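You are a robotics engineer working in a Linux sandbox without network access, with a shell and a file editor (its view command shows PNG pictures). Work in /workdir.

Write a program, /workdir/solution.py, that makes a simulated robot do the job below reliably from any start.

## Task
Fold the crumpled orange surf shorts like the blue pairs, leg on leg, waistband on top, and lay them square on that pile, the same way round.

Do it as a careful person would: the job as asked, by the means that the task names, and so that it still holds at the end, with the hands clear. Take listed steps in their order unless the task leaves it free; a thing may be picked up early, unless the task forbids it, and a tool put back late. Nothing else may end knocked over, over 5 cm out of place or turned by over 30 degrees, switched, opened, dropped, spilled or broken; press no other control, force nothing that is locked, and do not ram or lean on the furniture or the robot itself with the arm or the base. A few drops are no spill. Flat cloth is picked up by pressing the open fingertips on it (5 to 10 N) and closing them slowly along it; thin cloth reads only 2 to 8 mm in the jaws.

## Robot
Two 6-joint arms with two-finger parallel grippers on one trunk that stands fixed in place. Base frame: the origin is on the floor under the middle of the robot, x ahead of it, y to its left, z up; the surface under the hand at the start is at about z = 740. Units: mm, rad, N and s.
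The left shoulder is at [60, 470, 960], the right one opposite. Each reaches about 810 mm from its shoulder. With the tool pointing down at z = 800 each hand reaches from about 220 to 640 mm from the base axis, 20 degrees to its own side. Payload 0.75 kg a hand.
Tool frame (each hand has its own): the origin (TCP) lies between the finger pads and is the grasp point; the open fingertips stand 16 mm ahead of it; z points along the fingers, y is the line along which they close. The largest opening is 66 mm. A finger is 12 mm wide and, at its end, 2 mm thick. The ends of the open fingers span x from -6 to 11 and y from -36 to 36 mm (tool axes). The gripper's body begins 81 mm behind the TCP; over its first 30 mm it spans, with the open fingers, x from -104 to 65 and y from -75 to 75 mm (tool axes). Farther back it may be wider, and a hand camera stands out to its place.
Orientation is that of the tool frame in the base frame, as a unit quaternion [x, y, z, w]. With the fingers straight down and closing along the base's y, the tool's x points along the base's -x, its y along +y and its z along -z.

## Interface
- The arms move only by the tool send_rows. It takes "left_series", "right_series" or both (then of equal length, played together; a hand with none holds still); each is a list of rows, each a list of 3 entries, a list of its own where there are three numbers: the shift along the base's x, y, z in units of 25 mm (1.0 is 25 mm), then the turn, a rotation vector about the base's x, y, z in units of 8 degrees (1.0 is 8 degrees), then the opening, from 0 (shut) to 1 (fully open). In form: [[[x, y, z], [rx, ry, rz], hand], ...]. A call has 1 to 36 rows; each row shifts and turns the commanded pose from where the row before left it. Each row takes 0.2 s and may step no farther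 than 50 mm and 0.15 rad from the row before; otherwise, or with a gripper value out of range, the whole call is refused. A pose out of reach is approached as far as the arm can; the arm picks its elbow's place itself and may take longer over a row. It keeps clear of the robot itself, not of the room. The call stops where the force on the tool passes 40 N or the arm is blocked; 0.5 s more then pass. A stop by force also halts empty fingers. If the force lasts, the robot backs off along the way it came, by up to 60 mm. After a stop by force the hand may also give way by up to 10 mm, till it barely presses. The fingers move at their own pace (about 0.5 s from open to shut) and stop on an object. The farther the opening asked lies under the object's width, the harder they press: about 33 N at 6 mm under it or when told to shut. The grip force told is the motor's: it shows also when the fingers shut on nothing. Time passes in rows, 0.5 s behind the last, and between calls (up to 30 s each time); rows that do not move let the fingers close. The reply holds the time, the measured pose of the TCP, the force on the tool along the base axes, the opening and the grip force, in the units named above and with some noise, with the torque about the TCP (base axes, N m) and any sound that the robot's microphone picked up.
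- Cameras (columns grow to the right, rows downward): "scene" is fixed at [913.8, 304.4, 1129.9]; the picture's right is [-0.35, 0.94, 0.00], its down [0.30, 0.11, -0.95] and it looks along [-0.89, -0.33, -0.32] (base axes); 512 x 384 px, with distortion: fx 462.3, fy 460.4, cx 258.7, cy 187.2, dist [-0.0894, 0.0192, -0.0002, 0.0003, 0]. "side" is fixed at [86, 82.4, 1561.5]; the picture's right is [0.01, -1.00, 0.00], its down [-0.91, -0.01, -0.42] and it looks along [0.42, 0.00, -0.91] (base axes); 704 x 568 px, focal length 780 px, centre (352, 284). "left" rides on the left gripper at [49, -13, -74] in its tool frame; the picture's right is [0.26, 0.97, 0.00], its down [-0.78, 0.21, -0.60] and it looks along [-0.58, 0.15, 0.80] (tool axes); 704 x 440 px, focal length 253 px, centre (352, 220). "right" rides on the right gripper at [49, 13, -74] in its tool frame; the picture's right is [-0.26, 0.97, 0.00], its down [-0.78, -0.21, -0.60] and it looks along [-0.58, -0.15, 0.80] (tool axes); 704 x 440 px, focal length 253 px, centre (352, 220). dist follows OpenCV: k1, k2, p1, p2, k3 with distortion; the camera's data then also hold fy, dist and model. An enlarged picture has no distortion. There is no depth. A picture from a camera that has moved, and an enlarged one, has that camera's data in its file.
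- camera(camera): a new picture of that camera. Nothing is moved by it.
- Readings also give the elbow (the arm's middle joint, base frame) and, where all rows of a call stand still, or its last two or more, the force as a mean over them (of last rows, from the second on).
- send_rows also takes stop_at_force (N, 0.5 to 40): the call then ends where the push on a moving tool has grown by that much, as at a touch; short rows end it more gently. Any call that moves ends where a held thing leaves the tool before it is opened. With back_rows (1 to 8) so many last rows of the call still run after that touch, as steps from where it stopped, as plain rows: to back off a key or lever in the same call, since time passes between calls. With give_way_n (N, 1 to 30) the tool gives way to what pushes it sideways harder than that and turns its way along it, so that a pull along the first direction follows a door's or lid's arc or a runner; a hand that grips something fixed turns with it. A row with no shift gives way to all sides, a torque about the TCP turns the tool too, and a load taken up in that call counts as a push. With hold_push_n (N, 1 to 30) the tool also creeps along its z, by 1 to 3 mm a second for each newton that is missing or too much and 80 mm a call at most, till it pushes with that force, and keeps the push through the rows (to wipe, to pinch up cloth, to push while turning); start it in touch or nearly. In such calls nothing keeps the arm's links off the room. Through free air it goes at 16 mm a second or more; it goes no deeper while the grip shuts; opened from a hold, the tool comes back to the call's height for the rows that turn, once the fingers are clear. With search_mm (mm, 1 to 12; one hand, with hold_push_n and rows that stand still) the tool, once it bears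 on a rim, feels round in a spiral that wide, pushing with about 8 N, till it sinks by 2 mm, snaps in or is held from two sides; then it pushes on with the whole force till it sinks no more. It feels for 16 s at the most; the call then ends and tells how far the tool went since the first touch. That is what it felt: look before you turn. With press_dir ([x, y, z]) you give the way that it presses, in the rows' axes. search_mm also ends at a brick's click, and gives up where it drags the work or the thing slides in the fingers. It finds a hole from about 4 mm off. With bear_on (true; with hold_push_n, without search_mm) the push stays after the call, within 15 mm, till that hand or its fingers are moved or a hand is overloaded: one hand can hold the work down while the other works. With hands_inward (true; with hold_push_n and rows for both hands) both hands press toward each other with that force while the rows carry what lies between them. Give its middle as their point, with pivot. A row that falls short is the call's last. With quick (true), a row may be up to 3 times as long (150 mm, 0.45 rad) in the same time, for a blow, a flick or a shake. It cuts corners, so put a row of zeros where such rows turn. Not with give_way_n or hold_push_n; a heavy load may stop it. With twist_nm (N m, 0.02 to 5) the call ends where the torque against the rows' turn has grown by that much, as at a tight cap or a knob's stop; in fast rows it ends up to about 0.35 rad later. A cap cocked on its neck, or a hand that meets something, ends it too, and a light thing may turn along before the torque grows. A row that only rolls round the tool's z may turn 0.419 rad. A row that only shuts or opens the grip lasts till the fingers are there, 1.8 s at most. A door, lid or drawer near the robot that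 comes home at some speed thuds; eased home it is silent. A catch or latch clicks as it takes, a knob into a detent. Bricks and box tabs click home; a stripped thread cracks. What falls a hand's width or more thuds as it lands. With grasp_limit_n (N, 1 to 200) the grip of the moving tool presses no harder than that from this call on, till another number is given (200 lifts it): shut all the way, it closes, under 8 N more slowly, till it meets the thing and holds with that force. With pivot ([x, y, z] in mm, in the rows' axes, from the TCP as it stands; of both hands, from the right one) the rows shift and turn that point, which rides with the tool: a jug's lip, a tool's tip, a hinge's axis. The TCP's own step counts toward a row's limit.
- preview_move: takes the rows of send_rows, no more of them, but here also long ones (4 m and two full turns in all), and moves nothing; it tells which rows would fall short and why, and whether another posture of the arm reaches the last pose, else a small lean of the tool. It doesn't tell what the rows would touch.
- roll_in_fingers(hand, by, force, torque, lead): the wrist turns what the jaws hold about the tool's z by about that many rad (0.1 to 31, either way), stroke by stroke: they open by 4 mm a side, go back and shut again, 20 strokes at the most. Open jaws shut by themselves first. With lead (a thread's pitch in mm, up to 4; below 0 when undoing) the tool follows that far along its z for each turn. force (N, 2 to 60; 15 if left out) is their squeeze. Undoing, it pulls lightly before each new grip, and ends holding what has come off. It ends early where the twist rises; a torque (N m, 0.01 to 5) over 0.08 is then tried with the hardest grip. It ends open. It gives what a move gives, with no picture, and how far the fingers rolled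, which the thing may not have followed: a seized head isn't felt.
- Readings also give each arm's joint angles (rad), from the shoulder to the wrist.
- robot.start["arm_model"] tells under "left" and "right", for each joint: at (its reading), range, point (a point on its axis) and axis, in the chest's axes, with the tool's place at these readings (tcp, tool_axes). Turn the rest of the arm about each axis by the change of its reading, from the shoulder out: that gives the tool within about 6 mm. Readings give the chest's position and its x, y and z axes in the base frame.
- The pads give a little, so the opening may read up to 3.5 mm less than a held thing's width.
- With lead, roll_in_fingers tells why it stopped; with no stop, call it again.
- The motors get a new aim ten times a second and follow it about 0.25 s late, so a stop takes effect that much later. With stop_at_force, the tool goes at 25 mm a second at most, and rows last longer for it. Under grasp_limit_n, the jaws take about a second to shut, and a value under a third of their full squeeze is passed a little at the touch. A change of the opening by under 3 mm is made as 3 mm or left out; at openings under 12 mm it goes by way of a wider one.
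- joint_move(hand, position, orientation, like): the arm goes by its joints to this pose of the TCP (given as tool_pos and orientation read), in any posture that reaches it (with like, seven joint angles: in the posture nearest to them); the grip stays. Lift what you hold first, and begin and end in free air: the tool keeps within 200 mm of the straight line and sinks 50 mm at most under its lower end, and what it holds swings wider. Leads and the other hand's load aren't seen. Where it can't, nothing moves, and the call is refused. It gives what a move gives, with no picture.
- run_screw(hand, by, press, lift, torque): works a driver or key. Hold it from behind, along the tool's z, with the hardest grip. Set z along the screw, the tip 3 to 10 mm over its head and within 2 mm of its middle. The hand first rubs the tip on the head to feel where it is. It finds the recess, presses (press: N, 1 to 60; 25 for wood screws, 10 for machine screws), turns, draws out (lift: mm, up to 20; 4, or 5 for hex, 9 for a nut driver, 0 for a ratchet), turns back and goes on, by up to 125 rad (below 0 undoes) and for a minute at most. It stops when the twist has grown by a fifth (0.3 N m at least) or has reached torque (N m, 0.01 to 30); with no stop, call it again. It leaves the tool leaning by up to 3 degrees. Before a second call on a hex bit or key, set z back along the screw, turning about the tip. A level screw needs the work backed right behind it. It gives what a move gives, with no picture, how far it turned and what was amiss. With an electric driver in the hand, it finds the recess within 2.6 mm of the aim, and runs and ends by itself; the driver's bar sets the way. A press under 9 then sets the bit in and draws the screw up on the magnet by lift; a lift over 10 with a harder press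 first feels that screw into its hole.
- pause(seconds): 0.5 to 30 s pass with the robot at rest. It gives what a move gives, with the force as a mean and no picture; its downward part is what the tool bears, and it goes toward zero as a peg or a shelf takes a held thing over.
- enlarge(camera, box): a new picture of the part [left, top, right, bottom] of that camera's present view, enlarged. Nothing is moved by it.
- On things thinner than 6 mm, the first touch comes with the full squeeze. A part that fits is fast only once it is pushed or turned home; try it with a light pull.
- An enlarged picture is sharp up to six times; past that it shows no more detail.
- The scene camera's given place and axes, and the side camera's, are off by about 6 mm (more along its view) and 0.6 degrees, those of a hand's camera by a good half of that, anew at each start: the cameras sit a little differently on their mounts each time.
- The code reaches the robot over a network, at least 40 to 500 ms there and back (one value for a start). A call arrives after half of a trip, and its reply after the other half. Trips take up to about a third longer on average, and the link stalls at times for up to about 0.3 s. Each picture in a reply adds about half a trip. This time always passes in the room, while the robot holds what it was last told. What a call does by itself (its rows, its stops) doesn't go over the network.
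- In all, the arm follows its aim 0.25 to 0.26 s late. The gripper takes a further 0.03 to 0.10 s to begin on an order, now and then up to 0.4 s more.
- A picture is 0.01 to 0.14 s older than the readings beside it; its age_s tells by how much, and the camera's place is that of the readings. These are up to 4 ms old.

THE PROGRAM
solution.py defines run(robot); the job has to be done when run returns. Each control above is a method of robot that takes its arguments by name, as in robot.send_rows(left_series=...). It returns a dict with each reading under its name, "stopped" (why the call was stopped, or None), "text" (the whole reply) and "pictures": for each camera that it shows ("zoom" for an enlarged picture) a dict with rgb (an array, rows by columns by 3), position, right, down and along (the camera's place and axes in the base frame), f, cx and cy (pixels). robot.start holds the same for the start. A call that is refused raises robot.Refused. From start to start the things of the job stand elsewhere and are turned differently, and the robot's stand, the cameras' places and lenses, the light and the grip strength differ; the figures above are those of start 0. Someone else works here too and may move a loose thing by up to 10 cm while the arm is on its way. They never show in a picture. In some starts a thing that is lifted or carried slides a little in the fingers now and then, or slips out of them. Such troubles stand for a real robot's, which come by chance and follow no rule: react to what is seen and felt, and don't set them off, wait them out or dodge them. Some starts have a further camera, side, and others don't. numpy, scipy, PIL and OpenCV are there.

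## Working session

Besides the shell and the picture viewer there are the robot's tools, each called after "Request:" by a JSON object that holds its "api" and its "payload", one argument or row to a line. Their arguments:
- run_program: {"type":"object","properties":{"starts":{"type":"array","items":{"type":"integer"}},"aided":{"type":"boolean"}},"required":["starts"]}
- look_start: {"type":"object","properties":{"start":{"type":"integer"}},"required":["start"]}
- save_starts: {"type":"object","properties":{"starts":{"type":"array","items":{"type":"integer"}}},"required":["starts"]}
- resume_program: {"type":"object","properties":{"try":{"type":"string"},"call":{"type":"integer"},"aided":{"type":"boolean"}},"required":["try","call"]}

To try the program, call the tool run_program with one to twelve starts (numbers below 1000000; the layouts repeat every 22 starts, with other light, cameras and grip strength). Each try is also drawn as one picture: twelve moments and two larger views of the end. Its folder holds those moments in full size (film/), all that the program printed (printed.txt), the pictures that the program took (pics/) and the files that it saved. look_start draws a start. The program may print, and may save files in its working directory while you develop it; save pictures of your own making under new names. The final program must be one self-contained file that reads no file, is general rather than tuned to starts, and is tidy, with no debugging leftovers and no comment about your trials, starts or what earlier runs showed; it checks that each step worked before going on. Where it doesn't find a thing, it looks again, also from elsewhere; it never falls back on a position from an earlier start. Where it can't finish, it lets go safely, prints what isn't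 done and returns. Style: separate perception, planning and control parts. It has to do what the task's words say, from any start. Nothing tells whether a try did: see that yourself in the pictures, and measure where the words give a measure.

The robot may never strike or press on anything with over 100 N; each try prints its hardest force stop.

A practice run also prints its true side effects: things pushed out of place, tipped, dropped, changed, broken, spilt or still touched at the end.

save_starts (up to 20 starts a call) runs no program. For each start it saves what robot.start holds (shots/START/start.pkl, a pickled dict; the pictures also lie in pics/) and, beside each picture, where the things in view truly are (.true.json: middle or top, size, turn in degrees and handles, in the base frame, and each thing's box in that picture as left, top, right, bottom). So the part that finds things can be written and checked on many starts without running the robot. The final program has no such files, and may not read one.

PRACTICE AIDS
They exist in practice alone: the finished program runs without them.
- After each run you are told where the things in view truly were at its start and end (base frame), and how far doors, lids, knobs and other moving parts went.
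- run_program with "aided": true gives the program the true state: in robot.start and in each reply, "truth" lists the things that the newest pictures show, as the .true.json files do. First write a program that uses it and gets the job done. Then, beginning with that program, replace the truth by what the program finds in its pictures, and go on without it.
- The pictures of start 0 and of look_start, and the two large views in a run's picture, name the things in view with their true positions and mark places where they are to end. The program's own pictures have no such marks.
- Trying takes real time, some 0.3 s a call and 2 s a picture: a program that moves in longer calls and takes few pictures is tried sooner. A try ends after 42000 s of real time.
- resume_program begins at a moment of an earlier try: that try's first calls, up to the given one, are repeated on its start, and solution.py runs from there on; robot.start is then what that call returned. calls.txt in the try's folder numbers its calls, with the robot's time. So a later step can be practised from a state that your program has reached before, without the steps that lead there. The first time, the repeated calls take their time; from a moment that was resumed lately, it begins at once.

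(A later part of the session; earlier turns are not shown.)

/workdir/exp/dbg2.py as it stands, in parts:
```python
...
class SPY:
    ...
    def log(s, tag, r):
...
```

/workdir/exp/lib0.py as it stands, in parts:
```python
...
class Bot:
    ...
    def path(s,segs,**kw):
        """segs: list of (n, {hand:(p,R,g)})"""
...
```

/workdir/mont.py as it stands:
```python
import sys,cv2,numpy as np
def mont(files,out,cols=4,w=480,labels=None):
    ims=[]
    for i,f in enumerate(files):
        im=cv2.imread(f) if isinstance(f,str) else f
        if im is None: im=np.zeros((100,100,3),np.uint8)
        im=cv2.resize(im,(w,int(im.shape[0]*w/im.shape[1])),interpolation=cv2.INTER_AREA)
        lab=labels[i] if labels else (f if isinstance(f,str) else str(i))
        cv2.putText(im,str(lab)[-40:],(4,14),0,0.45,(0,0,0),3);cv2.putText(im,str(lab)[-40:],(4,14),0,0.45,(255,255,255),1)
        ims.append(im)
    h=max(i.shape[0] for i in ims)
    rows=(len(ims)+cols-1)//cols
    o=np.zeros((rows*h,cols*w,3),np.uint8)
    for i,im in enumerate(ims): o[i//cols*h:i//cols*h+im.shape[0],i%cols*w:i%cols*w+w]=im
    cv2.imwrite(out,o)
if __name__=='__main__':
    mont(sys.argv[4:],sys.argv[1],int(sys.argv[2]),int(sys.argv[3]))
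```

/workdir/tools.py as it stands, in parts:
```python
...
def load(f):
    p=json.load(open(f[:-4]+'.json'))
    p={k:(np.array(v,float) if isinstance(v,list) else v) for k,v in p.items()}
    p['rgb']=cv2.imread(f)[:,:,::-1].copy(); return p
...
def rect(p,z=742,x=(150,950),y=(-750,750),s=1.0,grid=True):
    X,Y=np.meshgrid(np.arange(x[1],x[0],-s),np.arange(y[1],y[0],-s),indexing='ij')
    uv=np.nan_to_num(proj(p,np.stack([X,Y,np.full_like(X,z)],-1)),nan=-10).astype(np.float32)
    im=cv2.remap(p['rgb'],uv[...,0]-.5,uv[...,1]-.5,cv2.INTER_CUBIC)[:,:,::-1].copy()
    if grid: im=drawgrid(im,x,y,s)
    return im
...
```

Request:
{"api": "run_program", "payload": {
  "starts": [6,18,14,13,7,15,11,19,21,1,9,4],
  "aided": true
}}

```text
start 6: the program ran to its end; ended at 268 s after 216 calls; force stops 0; side effects: none; picture: runs/037_start6/film.png
truly, at the start (base frame, mm): orange surf shorts middle [447.0, 39.0, 767.0], its own corners (two of the hem, then the upper outer ends) [[496.0, 9.0, 741.0], [471.0, 130.0, 741.0], [483.0, 74.0, 753.0], [535.0, 52.0, 741.0]], the middle of its top edge [450.0, 181.0, 773.0], 24% lying open
truly, at the end (base frame, mm): orange surf shorts middle [397.0, -322.0, 768.0], its own corners (two of the hem, then the upper outer ends) [[390.0, -554.0, 784.0], [463.0, -174.0, 741.0], [624.0, -230.0, 749.0], [442.0, -545.0, 800.0]], the middle of its top edge [526.0, -393.0, 783.0], 50% lying open
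 t=237.2 right hand out of reach, row 8 (row 8: the arm would meet the robot's body; short by ; !189 t=238.1 right hand out of reach, row 1 (row 1: the arm would meet the robot's body; short by ; !190 t=239.2 right hand out of reach, row 1 (row 1: the arm would meet the robot's body; short by ; !191 t=240.1 right hand out of reach, row 1 (row 1: the arm would meet the robot's body; short by ; !192 t=241.2 right hand out of reach, row 1 (row 1: the arm would meet the robot's body; short by ; !193 t=242.2 right hand out of reach, row 1 (row 1: the arm would meet the robot's body; short by ; !194 t=243.2 right hand out of reach, row 1 (row 1: the arm would meet the robot's body; short by ; !195 t=244.2 right hand out of reach, row 1 (row 1: the arm would meet the robot's body; short by ; !196 t=245.2 right hand out of reach, row 1 (row 1: the arm would meet the robot's body; short by ; !197 t=246.2 right hand out of reach, row 1 (row 1: the arm would meet the robot's body; short by ; !198 t=247.2 right hand out of reach, row 1 (row 1: the arm would meet the robot's body; short by ; !199 t=248.2 right hand out of reach, row 1 (row 1: the arm would meet the robot's body; short by ; !200 t=249.3 right hand out of reach, row 1 (row 1: the arm would meet the robot's body; short by ; !201 t=250.4 right hand out of reach, row 1 (row 1: the arm would meet the robot's body; short by ; !202 t=251.4 right hand out of reach, row 1 (row 1: the arm would meet the robot's body; short by ; !203 t=252.3 right hand out of reach, row 1 (row 1: the arm would meet the robot's body; short by ; !204 t=253.3 right hand out of reach, row 1 (row 1: the arm would meet the robot's body; short by ; !205 t=254.3 right hand out of reach, row 1 (row 1: the arm would meet the robot's body; short by ; !206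 t=255.3 right hand out of reach, row 1 (row 1: the arm would meet the robot's body; short by ; !207 t=256.4 right hand out of reach, row 1 (row 1: the arm would meet the robot's body; short by ; !208 t=257.4 right hand out of reach, row 1 (row 1: the arm would meet the robot's body; short by ; !209 t=258.3 right hand out of reach, row 1 (row 1: the arm would meet the robot's body; short by ; h -82 201 th 5 N 301 -19 / 229 143 L122; 
 over 57 -0 177 -14 true 100 52 194 -8 off | box -100 262, 88 309, 330 -18, 182 -194 | O 90 302, O 170 -77, W 330 -18, W 143 294, N 229 143 top 809 t 265.6; LET GO; Not done: the shorts lie folded on the pile, but off its near edge by 57 mm, left edge by 177 mm

start 18: the program ran to its end; ended at 114 s after 97 calls; force stops 0; side effects: none; picture: runs/037_start18/film.png
truly, at the start (base frame, mm): orange surf shorts middle [476.0, 23.0, 767.0], its own corners (two of the hem, then the upper outer ends) [[518.0, -17.0, 741.0], [519.0, 108.0, 741.0], [519.0, 50.0, 753.0], [565.0, 17.0, 741.0]], the middle of its top edge [509.0, 162.0, 773.0], 24% lying open; folded blue shorts middle [436.0, -410.0, 764.0], turned -89.0 degrees; folded blue shorts middle [428.0, -413.0, 748.0], turned -91.0 degrees
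truly, at the end (base frame, mm): orange surf shorts middle [396.0, 35.0, 750.0], its own corners (two of the hem, then the upper outer ends) [[461.0, -187.0, 781.0], [469.0, -175.0, 768.0], [484.0, 253.0, 750.0], [476.0, 246.0, 782.0]], the middle of its top edge [313.0, 264.0, 777.0], 44% lying open; folded blue shorts middle [436.0, -410.0, 764.0], turned -89.0 degrees; folded blue shorts middle [428.0, -413.0, 748.0], turned -91.0 degrees
variant 1 1 2 40 16; pile 294 -254 err -11 12, 2 9, 9 -7; waist True 3.9/30; pinch lean 0 3.9/29 3.9/33; 385>373 F-4 3.9; 397>380 F7 3.9; LET GO; Not done: the shorts do not lie leg on leg

start 14: the program ran to its end; ended at 108 s after 101 calls; force stops 0; side effects: none; picture: runs/037_start14/film.png
truly, at the start (base frame, mm): orange surf shorts middle [448.0, 134.0, 767.0], its own corners (two of the hem, then the upper outer ends) [[486.0, 90.0, 741.0], [499.0, 214.0, 741.0], [494.0, 156.0, 753.0], [536.0, 120.0, 741.0]], the middle of its top edge [495.0, 269.0, 773.0], 24% lying open; shallow washing basket middle [770.0, 550.0, 775.0], turned -90.0 degrees
truly, at the end (base frame, mm): orange surf shorts middle [409.0, 45.0, 751.0], its own corners (two of the hem, then the upper outer ends) [[482.0, -145.0, 760.0], [480.0, -199.0, 752.0], [480.0, 263.0, 748.0], [473.0, 258.0, 781.0]], the middle of its top edge [315.0, 259.0, 780.0], 43% lying open; folded blue shorts middle [436.0, -410.0, 764.0], turned -89.0 degrees; folded blue shorts middle [428.0, -413.0, 748.0], turned -91.0 degrees
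variant 2 1 2 0 28; pile 294 -254 err 9 7, 9 -4, -2 -11; draw 13 -119; waist True 4.5/29; pinch lean 0 4.5/29 5.3/20; 385>370 F-3 5.0; LET GO; Not done: the shorts do not lie leg on leg

start 13: the program ran to its end; ended at 118 s after 109 calls; force stops 0; side effects: none; picture: runs/037_start13/film.png
truly, at the start (base frame, mm): orange surf shorts middle [498.0, 135.0, 767.0], its own corners (two of the hem, then the upper outer ends) [[531.0, 88.0, 741.0], [556.0, 210.0, 741.0], [545.0, 153.0, 753.0], [584.0, 112.0, 741.0]], the middle of its top edge [557.0, 265.0, 774.0], 24% lying open; folded blue shorts middle [486.0, -360.0, 764.0], turned -89.0 degrees; folded blue shorts middle [478.0, -363.0, 748.0], turned -91.0 degrees
truly, at the end (base frame, mm): orange surf shorts middle [463.0, -61.0, 756.0], its own corners (two of the hem, then the upper outer ends) [[542.0, -240.0, 792.0], [541.0, -254.0, 799.0], [543.0, 152.0, 745.0], [545.0, 152.0, 774.0]], the middle of its top edge [377.0, 163.0, 778.0], 43% lying open; folded blue shorts middle [486.0, -360.0, 764.0], turned -89.0 degrees; folded blue shorts middle [478.0, -363.0, 748.0], turned -91.0 degrees
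variant 3 1 2 40 6; pile 344 -204 err 8 8, 1 -2, -1 -8; draw -21 -163; waist True 4.6/24; pinch lean 0 4.6/24 4.9/15; 385>364 F-2 4.2; LET GO; Not done: the shorts do not lie leg on leg

start 7: the program ran to its end; ended at 151 s after 128 calls; force stops 0; side effects: none; picture: runs/037_start7/film.png
truly, at the start (base frame, mm): orange surf shorts middle [488.0, 18.0, 767.0], its own corners (two of the hem, then the upper outer ends) [[536.0, -14.0, 741.0], [515.0, 108.0, 741.0], [525.0, 51.0, 753.0], [576.0, 28.0, 741.0]], the middle of its top edge [496.0, 160.0, 773.0], 24% lying open; folded blue shorts middle [436.0, -410.0, 764.0], turned -89.0 degrees; folded blue shorts middle [428.0, -413.0, 748.0], turned -91.0 degrees
truly, at the end (base frame, mm): orange surf shorts middle [400.0, -386.0, 781.0], its own corners (two of the hem, then the upper outer ends) [[389.0, -556.0, 785.0], [429.0, -542.0, 785.0], [565.0, -440.0, 777.0], [554.0, -443.0, 810.0]], the middle of its top edge [570.0, -273.0, 802.0], 32% lying open
variant 4 1 2 0 16; pile 294 -254 err 9 2, 6 -6, -5 -11; waist True 4.8/20; pinch lean 0 4.8/21 6.4/22; 385>368 F-2 5.3; 
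 half t86 turn -3 x 285 gap 527 W -1 189 O 454 289 side 466 | err N -12 13 W 12 8 O 439 248 , 463 237 dW 18 top 794; wipe z 730; 
 half t107 turn -4 x 299 gap 523 W 9 184 O 474 302 side 480 | err N -16 7 W 2 9 O 461 268 , 484 257 dW 21 top 791; pinch lean 18 8.1/7 6.9/24; span 200 7.2/5 6.7/24; laid 6.0/21; 
h 219 108 th 50 N None / 213 -205 L294; h 174 224 th 40 N 227 -94 / 249 -96 L157; h 104 245 th 22 N 265 -56 / 274 -42 L82; h 66 233 th 16 N 278 -42 / 280 -30 L79; h 62 237 th 15 N 280 -42 / 279 -24 L40; h 26 221 th 9 N 291 -19 / 281 -1 L38; h 24 224 th 10 N 286 -20 / 280 2 L32; h 19 227 th 9 N 282 -14 / 278 8 L99; 
 over 51 -3 4 -11 true 44 1 -0 -13 off | box -44 276, 267 191, 279 20, -0 0 | O 89 304, O 130 290, W 267 191, W 256 194, N 275 24 top 817 t 149.0; LET GO; Not done: the shorts lie folded on the pile, but off its near edge by 51 mm

start 15: the program ran to its end; ended at 126 s after 116 calls; force stops 0; side effects: none; picture: runs/037_start15/film.png
truly, at the start (base frame, mm): orange surf shorts middle [465.0, 72.0, 767.0], its own corners (two of the hem, then the upper outer ends) [[511.0, 37.0, 741.0], [497.0, 160.0, 741.0], [504.0, 103.0, 753.0], [554.0, 77.0, 741.0]], the middle of its top edge [481.0, 213.0, 773.0], 24% lying open; folded blue shorts middle [436.0, -410.0, 764.0], turned -89.0 degrees; folded blue shorts middle [428.0, -413.0, 748.0], turned -91.0 degrees
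truly, at the end (base frame, mm): orange surf shorts middle [413.0, -379.0, 784.0], its own corners (two of the hem, then the upper outer ends) [[427.0, -531.0, 773.0], [457.0, -521.0, 789.0], [568.0, -450.0, 768.0], [548.0, -431.0, 816.0]], the middle of its top edge [575.0, -275.0, 797.0], 30% lying open
variant 5 1 2 40 28; pile 294 -254 err 6 4, 6 -2, -1 -7; waist True 8.8/0; pinch lean 2 3.4/20 6.0/16; 385>377 F-4 5.4; 397>384 F0 5.4; 409>394 F6 5.4; 
 half t66 turn -6 x 292 gap 516 W -11 187 O 456 290 side 478 | err N -13 29 W 7 7 O 422 268 , 453 237 dW 29 top 791; wipe z 730; 
 half t86 turn -6 x 312 gap 512 W 5 194 O 480 306 side 488 | err N -16 24 W 8 7 O 454 289 , 479 259 dW 29 top 786; pinch lean 20 10.0/20 12.2/20; span 193 8.8/18 10.4/16; laid 6.2/7; 
h 209 106 th 50 N None / 200 -210 L312; PILE MOVED 97 -6 -5; h 183 221 th 45 N 213 -101 / 223 -111 L165; h 107 242 th 25 N 246 -51 / 255 -56 L87; h 66 232 th 18 N 263 -33 / 267 -39 L44; h 26 215 th 7 N 280 -10 / 273 -14 L48; h 6 204 th 0 N 285 5 / 274 1 L75; h -5 194 th -4 N 286 14 / 276 8 L63; h 17 212 th 1 N 283 10 / 275 8 L75; 
 over 30 1 14 -34 true 18 3 -4 -43 off | box -18 259, 281 187, 274 9, 3 4 | O 144 274, O 173 262, W 279 184, W 258 166, N 274 9 top 821 t 124.8; LET GO; Not done: the shorts lie folded on the pile, but off its near edge by 30 mm, right edge by -34 mm

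start 11: the program ran to its end; ended at 79 s after 79 calls; force stops 0; side effects: none; picture: runs/037_start11/film.png
truly, at the start (base frame, mm): orange surf shorts middle [469.0, 63.0, 767.0], its own corners (two of the hem, then the upper outer ends) [[505.0, 19.0, 741.0], [520.0, 143.0, 741.0], [514.0, 85.0, 753.0], [556.0, 48.0, 741.0]], the middle of its top edge [516.0, 198.0, 773.0], 24% lying open; folded blue shorts middle [436.0, -410.0, 764.0], turned -89.0 degrees; folded blue shorts middle [428.0, -413.0, 748.0], turned -91.0 degrees
truly, at the end (base frame, mm): orange surf shorts middle [449.0, 58.0, 751.0], its own corners (two of the hem, then the upper outer ends) [[519.0, -194.0, 746.0], [492.0, -44.0, 741.0], [453.0, 128.0, 752.0], [464.0, 255.0, 778.0]], the middle of its top edge [315.0, 236.0, 777.0], 47% lying open; folded blue shorts middle [436.0, -410.0, 764.0], turned -89.0 degrees; folded blue shorts middle [428.0, -413.0, 748.0], turned -91.0 degrees
variant 6 1 2 0 6; pile 294 -254 err 0 7, 1 1, 5 -7; waist True 5.7/14; pinch lean 12 5.7/15 4.6/4; 385>377 F-4 1.9; 397>383 F3 1.9; 409>396 F-1 1.9; 421>404 F6 1.9; LET GO; Not done: the shorts do not lie leg on leg

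start 19: the program ran to its end; ended at 145 s after 138 calls; force stops 0; side effects: none; picture: runs/037_start19/film.png
truly, at the start (base frame, mm): orange surf shorts middle [452.0, 200.0, 767.0], its own corners (two of the hem, then the upper outer ends) [[504.0, 173.0, 741.0], [469.0, 293.0, 741.0], [486.0, 237.0, 753.0], [539.0, 219.0, 741.0]], the middle of its top edge [445.0, 342.0, 773.0], 24% lying open; folded blue shorts middle [436.0, -310.0, 764.0], turned -89.0 degrees; folded blue shorts middle [428.0, -313.0, 748.0], turned -91.0 degrees
truly, at the end (base frame, mm): orange surf shorts middle [414.0, -284.0, 783.0], its own corners (two of the hem, then the upper outer ends) [[438.0, -442.0, 783.0], [475.0, -428.0, 780.0], [576.0, -332.0, 779.0], [566.0, -337.0, 807.0]], the middle of its top edge [570.0, -159.0, 803.0], 31% lying open
variant 7 1 2 40 16; pile 294 -154 err 1 20, 5 7, 6 -5; draw 0 -119; waist True 6.3/5; pinch lean 6 6.3/4 8.4/12; 385>381 F-3 4.8; 397>385 F5 4.8; 409>393 F1 4.8; 
 half t86 turn -2 x 296 gap 359 W -2 184 O 450 286 side 463 | err N -1 6 W 9 5 O 420 260 , 453 253 dW 10 top 808; wipe z 762; draw 0 46; 
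 half t107 turn -2 x 297 gap 386 W 1 182 O 470 300 side 484 | err N 0 8 W 3 6 O 461 273 , 475 256 dW 8 top 803; pinch lean 22 8.8/19 10.5/19; span 193 4.0/21 8.2/15; laid 7.8/14; 
h 191 92 th 50 N None / 206 -221 L358; h 201 209 th 46 N 226 -98 / 214 -111 L186; h 119 238 th 26 N 255 -53 / 257 -55 L97; h 73 229 th 17 N 275 -33 / 271 -36 L51; h 49 224 th 11 N 286 -18 / 273 -18 L26; h 27 213 th 5 N 288 -4 / 276 -4 L47; h 8 201 th -2 N 291 11 / 278 7 L41; h 20 214 th 2 N 287 6 / 276 8 L74; 
 over 7 8 5 -16 true 17 3 -10 -26 off | box 10 10, -17 268, 279 183, 281 10 | O 139 291, O 176 277, W 279 183, W 269 188, N 276 10 top 817 t 144.5; The shorts lie folded on the pile.

start 21: the program ran to its end; ended at 101 s after 100 calls; force stops 0; side effects: none; picture: runs/037_start21/film.png
truly, at the start (base frame, mm): orange surf shorts middle [482.0, 81.0, 767.0], its own corners (two of the hem, then the upper outer ends) [[515.0, 34.0, 741.0], [541.0, 155.0, 741.0], [529.0, 99.0, 753.0], [568.0, 58.0, 741.0]], the middle of its top edge [542.0, 210.0, 773.0], 24% lying open; folded blue shorts middle [436.0, -360.0, 764.0], turned -89.0 degrees; folded blue shorts middle [428.0, -363.0, 748.0], turned -91.0 degrees
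truly, at the end (base frame, mm): orange surf shorts middle [384.0, -25.0, 756.0], its own corners (two of the hem, then the upper outer ends) [[455.0, -159.0, 741.0], [454.0, -97.0, 760.0], [400.0, 69.0, 745.0], [453.0, 166.0, 768.0]], the middle of its top edge [310.0, 153.0, 766.0], 36% lying open; folded blue shorts middle [436.0, -360.0, 764.0], turned -89.0 degrees; folded blue shorts middle [428.0, -363.0, 748.0], turned -91.0 degrees
variant 8 1 2 0 28; pile 294 -204 err 15 10, 8 -7, -6 -11; draw 0 -88; waist True 5.0/22; pinch lean 0 5.0/22 4.7/33; 385>348 F7 4.3; LET GO; Not done: the shorts do not lie leg on leg

start 1: the program ran to its end; ended at 125 s after 114 calls; force stops 0; side effects: none; picture: runs/037_start1/film.png
truly, at the start (base frame, mm): orange surf shorts middle [471.0, 75.0, 767.0], its own corners (two of the hem, then the upper outer ends) [[508.0, 32.0, 741.0], [521.0, 155.0, 741.0], [516.0, 98.0, 753.0], [558.0, 61.0, 741.0]], the middle of its top edge [516.0, 210.0, 773.0], 24% lying open
truly, at the end (base frame, mm): orange surf shorts middle [425.0, -383.0, 783.0], its own corners (two of the hem, then the upper outer ends) [[466.0, -532.0, 773.0], [464.0, -534.0, 788.0], [585.0, -436.0, 777.0], [568.0, -440.0, 809.0]], the middle of its top edge [581.0, -268.0, 806.0], 30% lying open
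variant 9 1 2 40 6; pile 294 -254 err 6 5, 8 -2, -1 -7; waist True 3.6/29; pinch lean 10 3.6/32 3.4/33; 385>374 F-5 3.2; 397>384 F-1 3.2; 409>394 F-2 3.2; 
 half t66 turn -3 x 295 gap 510 W -7 189 O 455 290 side 473 | err N -16 11 W 8 16 O 451 245 , 431 261 dW 18 top 798; wipe z 730; 
 half t85 turn -4 x 306 gap 503 W 5 193 O 477 304 side 485 | err N -18 7 W 5 9 O 473 269 , 450 283 dW 13 top 790; pinch lean 16 8.1/28 9.2/32; span 187 4.5/33 7.4/26; laid 7.0/25; 
h 204 99 th 50 N None / 218 -204 L327; h 189 212 th 44 N 234 -101 / 244 -96 L172; h 110 234 th 21 N 278 -46 / 278 -37 L88; h 71 221 th 13 N 298 -20 / 286 -10 L47; h 48 213 th 6 N 297 -3 / 286 7 L22; h 30 201 th -0 N 300 9 / 286 18 L9; h 28 200 th -1 N 299 10 / 286 19 L8; h 28 200 th -1 N 300 12 / 286 20 L9; 
 over 0 9 4 -32 true 2 16 -11 -34 off | box 10 11, -2 269, 288 187, 294 25 | O 167 281, O 165 283, W 288 187, W 270 191, N 286 19 top 816 t 123.7; LET GO; Not done: the shorts lie folded on the pile, but off its right edge by -32 mm

start 9: the program ran to its end; ended at 166 s after 131 calls; force stops 0; side effects: none; picture: runs/037_start9/film.png
truly, at the start (base frame, mm): orange surf shorts middle [478.0, 160.0, 767.0], its own corners (two of the hem, then the upper outer ends) [[530.0, 135.0, 741.0], [491.0, 253.0, 741.0], [510.0, 199.0, 753.0], [564.0, 183.0, 741.0]], the middle of its top edge [465.0, 302.0, 774.0], 24% lying open; folded blue shorts middle [436.0, -310.0, 764.0], turned -89.0 degrees; folded blue shorts middle [428.0, -313.0, 748.0], turned -91.0 degrees
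truly, at the end (base frame, mm): orange surf shorts middle [414.0, -276.0, 784.0], its own corners (two of the hem, then the upper outer ends) [[450.0, -418.0, 783.0], [515.0, -393.0, 785.0], [559.0, -331.0, 774.0], [567.0, -331.0, 804.0]], the middle of its top edge [560.0, -158.0, 798.0], 30% lying open
variant 10 1 2 0 16; pile 294 -154 err 1 19, 3 6, -1 2; draw -2 -92; waist True 3.8/30; pinch lean 4 3.8/30 3.6/33; 385>376 F-2 3.4; 397>383 F2 3.4; 
 half t95 turn -2 x 293 gap 360 W -10 185 O 433 276 side 452 | err N -10 15 W 9 14 O 403 238 , 410 226 dW 24 top 813; wipe z 762; draw 0 45; 
 half t120 turn -3 x 294 gap 395 W -7 185 O 458 292 side 477 | err N -10 16 W 4 15 O 431 251 , 450 254 dW 22 top 811; pinch lean 28 5.0/21 10.7/29; span 201 4.2/32 8.0/21; laid 7.8/19; 
h 202 105 th 50 N None / 206 -204 L325; h 190 225 th 44 N 224 -96 / 231 -91 L171; h 109 245 th 23 N 258 -47 / 259 -38 L86; h 69 234 th 15 N 272 -28 / 265 -23 L46; h 48 229 th 10 N 276 -15 / 265 -7 L42; h 25 218 th 4 N 275 -3 / 266 5 L11; h 25 219 th 4 N 276 -3 / 266 5 L11; h 26 219 th 4 N 276 -3 / 266 5 L41; 
 over 14 12 7 -6 true 5 -8 -0 -43 off | box 14 0, -5 274, 217 243, 268 9 | O 151 267, O 217 243, W 262 182, W 270 182, N 266 9 top 815 t 165.2; The shorts lie folded on the pile.

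start 4: the program ran to its end; ended at 162 s after 126 calls; force stops 0; side effects: none; picture: runs/037_start4/film.png
truly, at the start (base frame, mm): orange surf shorts middle [513.0, 61.0, 767.0], its own corners (two of the hem, then the upper outer ends) [[543.0, 11.0, 741.0], [577.0, 131.0, 741.0], [562.0, 75.0, 753.0], [597.0, 32.0, 741.0]], the middle of its top edge [582.0, 186.0, 773.0], 24% lying open; folded blue shorts middle [436.0, -410.0, 764.0], turned -89.0 degrees; folded blue shorts middle [428.0, -413.0, 748.0], turned -91.0 degrees
truly, at the end (base frame, mm): orange surf shorts middle [429.0, -380.0, 784.0], its own corners (two of the hem, then the upper outer ends) [[473.0, -504.0, 784.0], [528.0, -475.0, 777.0], [571.0, -446.0, 775.0], [578.0, -452.0, 811.0]], the middle of its top edge [588.0, -283.0, 805.0], 30% lying open
variant 11 1 2 40 28; pile 294 -254 err -6 3, -1 5, 5 -1; draw -23 -74; waist True 4.2/10; pinch lean 0 4.2/10 4.0/20; 385>372 F-6 3.5; 397>380 F-3 3.5; 
 half t98 turn 2 x 273 gap 504 W -11 193 O 421 269 side 439 | err N -7 7 W 13 8 O 414 219 , 461 192 dW 32 top 787; wipe z 730; 
 half t122 turn 2 x 287 gap 496 W -2 189 O 445 283 side 456 | err N -17 -6 W -1 9 O 440 236 , 483 214 dW 31 top 778; pinch lean 20 7.2/19 7.5/23; span 195 6.5/17 7.0/20; laid 6.5/19; 
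h 200 113 th 50 N None / 251 -192 L316; h 185 221 th 40 N 241 -84 / 256 -81 L166; h 109 238 th 18 N 289 -32 / 290 -19 L85; h 69 223 th 6 N 302 -2 / 294 9 L42; h 33 202 th -6 N 308 27 / 293 34 L3; 
 over -14 17 14 -33 true -13 20 -8 -39 off | box 13 8, 19 278, 284 202, 298 30 | O 174 253, O 230 225, W 273 197, W 280 203, N 293 34 top 819 t 160.1; LET GO; Not done: the shorts lie folded on the pile, but off its far edge by 17 mm, right edge by -33 mm
```

```bash
cd /workdir; head -c 1500 runs/037_start6/printed.txt; cat > hv.py <<'E'
"""hv.py RUN cols n starts: wide views of the half"""
import sys
from tools import *
ims=[];labs=[]
for s in sys.argv[4:]:
    R=f'runs/{sys.argv[1]}_start{s}'
    n=0; y0=None
    for f in sorted(glob.glob(R+'/pics/*right.png')):
        p=load(f)
        if p['position'][2]>1150 and p['position'][1]>-230 and int(f.split('/')[-1][:3])>45 and n<int(sys.argv[3]):
            n+=1
            if y0 is None: y0=int(p['position'][1])-270; x0=int(p['position'][0])+95
            im=rect(p,755,(x0,x0+420),(y0,y0+620),1.35)
            g=cv2.cvtColor(im,cv2.COLOR_BGR2LAB); g[...,0]=cv2.createCLAHE(3,(3,3)).apply(g[...,0]); ims.append(cv2.cvtColor(g,cv2.COLOR_LAB2BGR)); labs.append(s+' '+f[-13:-10])
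mont(ims,'tmp/a2.png',int(sys.argv[2]),ims[0].shape[1],labs)
E
python hv.py 037 4 2 6 7 15 19 1 9 4 18 14 13 21 11
```

```text
variant 0 1 2 0 6; pile 294 -254 err -12 10, 0 9, 10 -7; LET GO; waist True 4.5/21; pinch lean 0 4.5/21 5.2/33; 385>377 F-3 3.8; 397>382 F2 3.8; 
 half t124 turn -3 x 280 gap 521 W -5 185 O 441 281 side 456 | err N -20 17 W -1 19 O 445 243 , 474 226 dW 7 top 787; wipe z 730; 
 half t147 turn -3 x 283 gap 515 W -1 188 O 462 294 side 474 | err N -24 16 W -5 24 O 467 258 , 491 241 dW 7 top 787; pinch lean 16 7.0/28 7.0/22; LET GO 6.6/26 3.1/33; 
 half t178 turn -1 x 288 gap 484 W 1 187 O 417 266 side 424 | err N -27 26 W -3 28 O 425 231 , 451 212 dW 20 top 789; wipe z 730; 
 half t197 turn -1 x 289 gap 480 W -0 187 O 465 296 side 478 | err N -26 26 W -4 27 O 467 253 , 475 233 dW 19 top 787; pinch lean 16 3.8/33 4.2/33; span 193 3.5/33 3.8/33; laid 3.8/33; 
h 188 99 th 50 N None / 230 -197 L353; h 198 210 th 52 N 192 -189 / 287 -84 L185; h 118 243 th 40 N 203 -185 / 307 1 L97; h 70 248 th 34 N 202 -184 / 303 46 L60; h 40 247 th 30 N 203 -184 / 294 71 L89; h -5 241 th 25 N 204 -184 / 274 104 L89; h 33 253 th 30 N 199 -187 / 274 103 L1112; !188 t=237.2 right hand out of reach, row 8 (row 8: the arm would meet the robot's body; short by ; !189 t=238.1 right hand out of reach, row 1 (row 1: the arm would meet the robot's body; short by ; !190 t=239.2 right hand out of reach, row 1 (row 1: the arm would meet the robot's body; short by ; !191 t=240.1 right hand out of reach, row 1 (row 1: the arm would meet the robot's body; short by ; !192 t=241.2 right hand out of reach, row 1 (row 1
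```

View /workdir/tmp/a2.png

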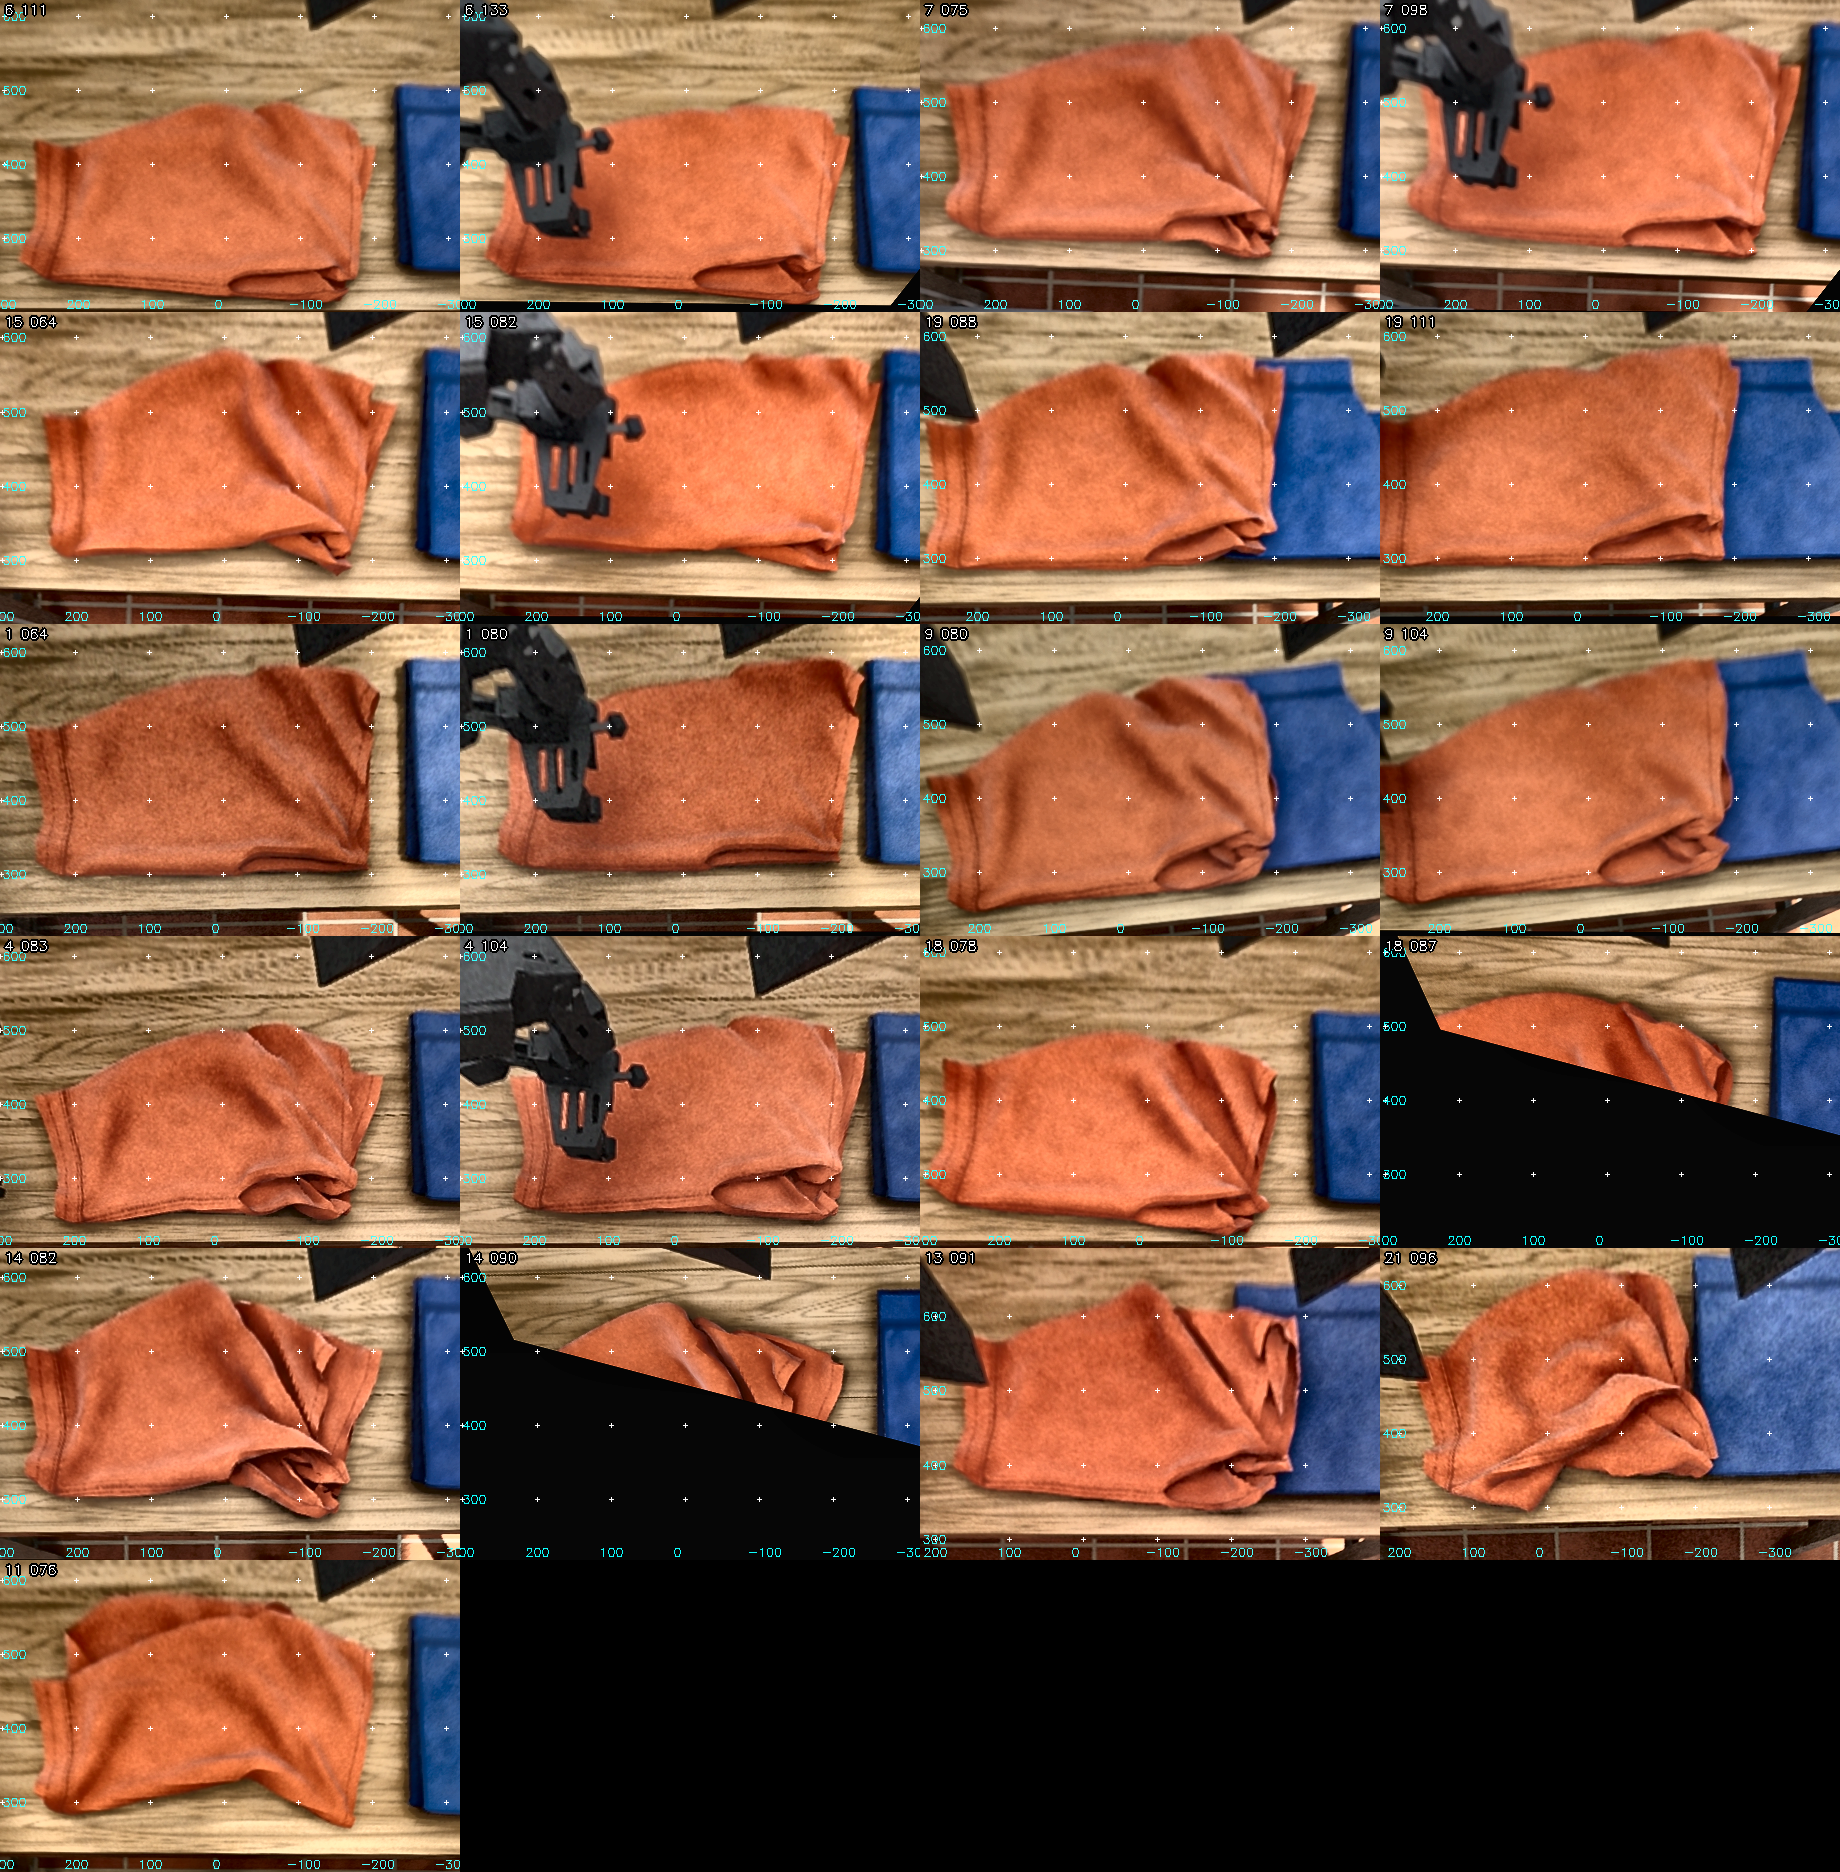

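```bash
cd /workdir; cat > tmp/g11.py <<'E'
import sys; sys.path.insert(0,'.'); sys.path.insert(0,'exp')
from tools import *
import os,lib2
from scipy.spatial.transform import Rotation as Rot
def tip(d,h): return np.array(d[h+'_tool_pos'])+16*Rot.from_quat(d[h+'_orientation']).as_matrix()[:,2]
for R in sorted(sum([glob.glob(g) for g in sys.argv[1:]],[]),key=lambda r:(int(r.split('start')[1]),r)):
    if not os.path.exists(R+'/log.jsonl'): continue
    L=[json.loads(l) for l in open(R+'/log.jsonl')]
    L=[d for d in L if 'aim' in d and 'right_opening' in d]
    ks=[k for k,d in enumerate(L) if d['aim']['right'][6]==0]
    if not ks: continue
    k=ks[0]; d=L[k]; t=[x for e in L[:k] for x in e.get('truth',[]) if x['name'].startswith('orange')]
    if not t: continue
    t=t[-1]; c=np.array(t['own_corners']); ax=(c[1]-c[0])[:2]; ax/=np.linalg.norm(ax); fr=np.array([[ax[1],-ax[0]],ax]); A=Rot.from_quat(d['right_orientation']).as_matrix()
    print(R[5:].ljust(12),'tip',(fr@(tip(d,'right')-c[0])[:2]).round(),'z %.0f'%tip(d,'right')[2],'aim',np.round(d['aim']['right'][3:6]),'roll %.0f'%np.degrees(A[2,1]),'Fz %.0f'%d['right_force'][2],' '.join('%.1f/%.0f'%(e['right_opening'],e['right_grip_force']) for e in L[k:k+4] if e['aim']['right'][6]==0))
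E
python tmp/g11.py 'runs/02[0-2]*_start11' 'runs/028_start11' 'runs/03[3-7]*_start*'
```

```text
033_start0   tip [-177.   18.] z 741 aim [15.  5. -6.] roll 0 Fz 4 4.3/9 4.2/8 4.2/9
034_start0   tip [-178.   14.] z 741 aim [15.  5. -6.] roll -0 Fz 6 4.0/33 3.8/33 3.8/32
036_start1   tip [-177.   39.] z 742 aim [-3. 10.  0.] roll 10 Fz 5 3.4/33 3.4/33 3.2/33
037_start1   tip [-177.   40.] z 742 aim [-3. 10.  0.] roll 10 Fz 7 3.4/33 3.4/33 3.2/33 3.2/33
036_start3   tip [-194.   44.] z 745 aim [ -0.   6. -13.] roll 1 Fz 5 3.6/8 3.4/7 3.4/7
033_start4   tip [-177.   19.] z 742 aim [-11.   0.   0.] roll 1 Fz 4 3.8/33 3.8/33 3.5/33
034_start4   tip [-180.   19.] z 742 aim [-12.   0.   0.] roll 1 Fz 6 4.5/33 4.0/33 3.8/33
037_start4   tip [-179.   20.] z 742 aim [-12.   0.   0.] roll 1 Fz 5 4.0/20 3.8/33 3.5/32 3.5/33
033_start6   tip [-178.   32.] z 745 aim [16.  0.  0.] roll 1 Fz 6 3.8/33 3.8/33 3.8/33
034_start6   tip [-178.   32.] z 744 aim [17.  0.  0.] roll 1 Fz 7 3.8/33 3.8/33 3.8/33
036_start6   tip [-180.   33.] z 745 aim [17.  0.  0.] roll 1 Fz 7 3.8/32 3.8/33 3.8/33
037_start6   tip [-177.   31.] z 745 aim [17.  0.  0.] roll 1 Fz 8 5.2/33 4.2/33 3.8/33 3.8/33
033_start7   tip [-175.   32.] z 742 aim [12.  0.  0.] roll 1 Fz 5 6.0/24 5.7/23 5.2/21
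034_start7   tip [-177.   33.] z 742 aim [12.  0.  0.] roll 1 Fz 5 6.2/23 5.9/22 5.4/20
036_start7   tip [-176.   33.] z 742 aim [12.  0.  0.] roll 1 Fz 5 6.2/20 6.0/19 5.1/33
037_start7   tip [-176.   33.] z 742 aim [12.  0.  0.] roll 1 Fz 6 6.4/22 5.9/21 5.3/33 5.3/33
033_start9   tip [-181.   34.] z 745 aim [19.  1. -1.] roll 1 Fz 8 6.7/6 3.4/32 3.1/32 3.1/32
034_start9   tip [-182.   36.] z 746 aim [19.  1. -1.] roll 1 Fz 7 3.1/32 2.9/32 2.9/32
036_start9   tip [-182.   36.] z 746 aim [20.  2. -1.] roll 1 Fz 4 3.1/32 3.1/32 3.1/31
037_start9   tip [-179.   39.] z 746 aim [19.  3. -3.] roll 1 Fz 6 3.6/33 3.6/32 3.4/32 3.4/32
020_start11  tip [-182.   30.] z 741 aim [ -2.   5. -11.] roll 0 Fz 4 8.7/21 3.4/22
021_start11  tip [-186.   31.] z 741 aim [ -3.   5. -11.] roll 0 Fz 8 3.0/22 3.0/22
022_start11  tip [-186.   32.] z 740 aim [ -2.   5. -11.] roll 0 Fz 7 4.6/4 1.9/22
033_start11  tip [-187.   29.] z 741 aim [ -3.   5. -11.] roll 0 Fz 4 3.0/22 3.0/22 2.7/22 2.7/22
034_start11  tip [-187.   29.] z 741 aim [ -2.   5. -11.] roll 0 Fz 7 1.5/22 1.5/22 1.5/22
036_start11  tip [-188.   29.] z 740 aim [ -3.   5. -11.] roll 0 Fz 5 3.4/4 3.0/4 1.9/21
037_start11  tip [-186.   29.] z 741 aim [ -2.   5. -11.] roll 0 Fz 7 4.6/4 1.9/22 1.9/22 1.9/22
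033_start13  tip [-173.   17.] z 744 aim [ 1.  0. -0.] roll 1 Fz 6 4.9/24 4.9/24 4.9/24
034_start13  tip [-174.   16.] z 744 aim [ 1.  0. -0.] roll 1 Fz 7 4.6/24 4.6/24 4.2/24
036_start13  tip [-175.   18.] z 744 aim [ 1.  0. -0.] roll 1 Fz 6 4.6/24 4.2/24 4.2/24
037_start13  tip [-174.   19.] z 743 aim [ 2.  0. -0.] roll 1 Fz 5 4.9/15 4.6/24 4.2/25 4.2/24
033_start14  tip [-177.   32.] z 741 aim [1. 0. 0.] roll 1 Fz 4 5.3/20 5.3/20 5.0/20
034_start14  tip [-176.   37.] z 741 aim [-2.  0. -0.] roll 0 Fz 5 5.3/20 5.3/20 5.0/18
036_start14  tip [-176.   40.] z 741 aim [-2.  0. -0.] roll 1 Fz 6 8.7/3 4.2/21 4.2/21
037_start14  tip [-177.   32.] z 741 aim [0. 0. 0.] roll 1 Fz 5 5.3/20 5.3/20 5.0/19 5.0/18
033_start15  tip [-173.   34.] z 741 aim [ 9.  0. -0.] roll 1 Fz 5 6.8/18 6.4/15 6.2/16 6.4/15
034_start15  tip [-174.   34.] z 741 aim [ 9.  0. -0.] roll 1 Fz 6 6.2/10 4.8/22 4.4/22
036_start15  tip [-174.   33.] z 741 aim [ 9.  0. -0.] roll 0 Fz 5 6.8/14 6.4/14 5.2/22
037_start15  tip [-174.   35.] z 742 aim [ 9.  1. -2.] roll 1 Fz 7 6.0/16 5.6/16 5.4/15 5.4/14
033_start18  tip [-178.   35.] z 744 aim [4. 0. 0.] roll 1 Fz 8 4.7/22 4.7/21 4.3/20 4.3/20
034_start18  tip [-180.   35.] z 744 aim [4. 0. 0.] roll 1 Fz 7 4.3/33 4.3/33 3.9/33
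036_start18  tip [-181.   35.] z 745 aim [4. 0. 0.] roll 1 Fz 9 6.6/15 3.9/33 3.9/33
037_start18  tip [-179.   34.] z 744 aim [4. 0. 0.] roll 1 Fz 8 3.9/33 3.9/33 3.9/32 3.9/33
033_start19  tip [-179.   42.] z 747 aim [17.  4. -4.] roll 1 Fz 8 8.2/16 4.0/21 4.2/21
034_start19  tip [-180.   43.] z 747 aim [17.  4. -4.] roll 1 Fz 9 6.3/9 5.2/21 4.6/21
036_start19  tip [-180.   42.] z 747 aim [17.  4. -4.] roll 1 Fz 8 10.5/20 4.8/21 5.0/21
037_start19  tip [-179.   43.] z 747 aim [17.  4. -4.] roll 1 Fz 9 8.4/12 4.6/5 4.8/5 4.8/5
033_start21  tip [-179.   37.] z 741 aim [-9.  1. -2.] roll 1 Fz 4 3.6/31 3.6/30 3.2/29
034_start21  tip [-179.   40.] z 741 aim [-9.  1. -2.] roll 1 Fz 5 4.3/20 4.0/33 3.6/33
036_start21  tip [-178.   37.] z 741 aim [-8.  1. -2.] roll 0 Fz 3 3.6/33 3.6/33 3.2/33
037_start21  tip [-180.   36.] z 741 aim [-8.  0.  0.] roll 0 Fz 4 4.7/33 4.7/33 4.3/33 4.3/33
```

```bash
cd /workdir; cat pk.py; python pk.py 037 4 7 15 19 1 9 4 6; python - <<'E'
import json
L=[json.loads(l) for l in open('runs/037_start1/log.jsonl')]
for t in [d for d in L if d.get('truth')][-2]['truth']: print(t)
for t in [d for d in L if d.get('truth')][4]['truth']: print(t)
E
```

```text
"""pk.py RUN cols starts: the views from over the pile after the lay, rectified"""
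import sys
from tools import *
ims=[];labs=[]
for s in sys.argv[3:]:
    s,*sel=s.split(':'); R=f'runs/{sys.argv[1]}_start{s}'
    F=[f for f in sorted(glob.glob(R+'/pics/*right.png')) if json.load(open(f[:-4]+'.json'))['position'][2]>1150 and int(f[-13:-10])>25]
    for f in ([F[int(i)] for i in sel[0].split(',')] if sel else F):
        ims.append(rect(load(f),785,(210,650),(-640,-130),1.3)); labs.append(s+' '+f[-13:-10])
mont(ims,'tmp/a2.png',int(sys.argv[2]),ims[0].shape[1],labs)
{'name': 'orange surf shorts', 'centre': [425.0, -383.0, 783.0], 'corners': [[304.0, -265.0, 793.0], [297.0, -523.0, 778.0], [585.0, -436.0, 777.0], [589.0, -274.0, 782.0]], 'top_z': 816.0, 'own_corners': [[466.0, -532.0, 773.0], [464.0, -534.0, 788.0], [585.0, -436.0, 777.0], [568.0, -440.0, 809.0]], 'lies_open': 0.3, 'neck': [581.0, -268.0, 806.0]}
{'name': 'orange surf shorts', 'centre': [471.0, 75.0, 767.0], 'corners': [[314.0, 80.0, 754.0], [550.0, -101.0, 745.0], [611.0, -16.0, 742.0], [496.0, 224.0, 760.0]], 'top_z': 825.0, 'own_corners': [[508.0, 32.0, 741.0], [521.0, 155.0, 741.0], [516.0, 98.0, 753.0], [558.0, 61.0, 741.0]], 'lies_open': 0.24, 'neck': [516.0, 210.0, 773.0]}
```

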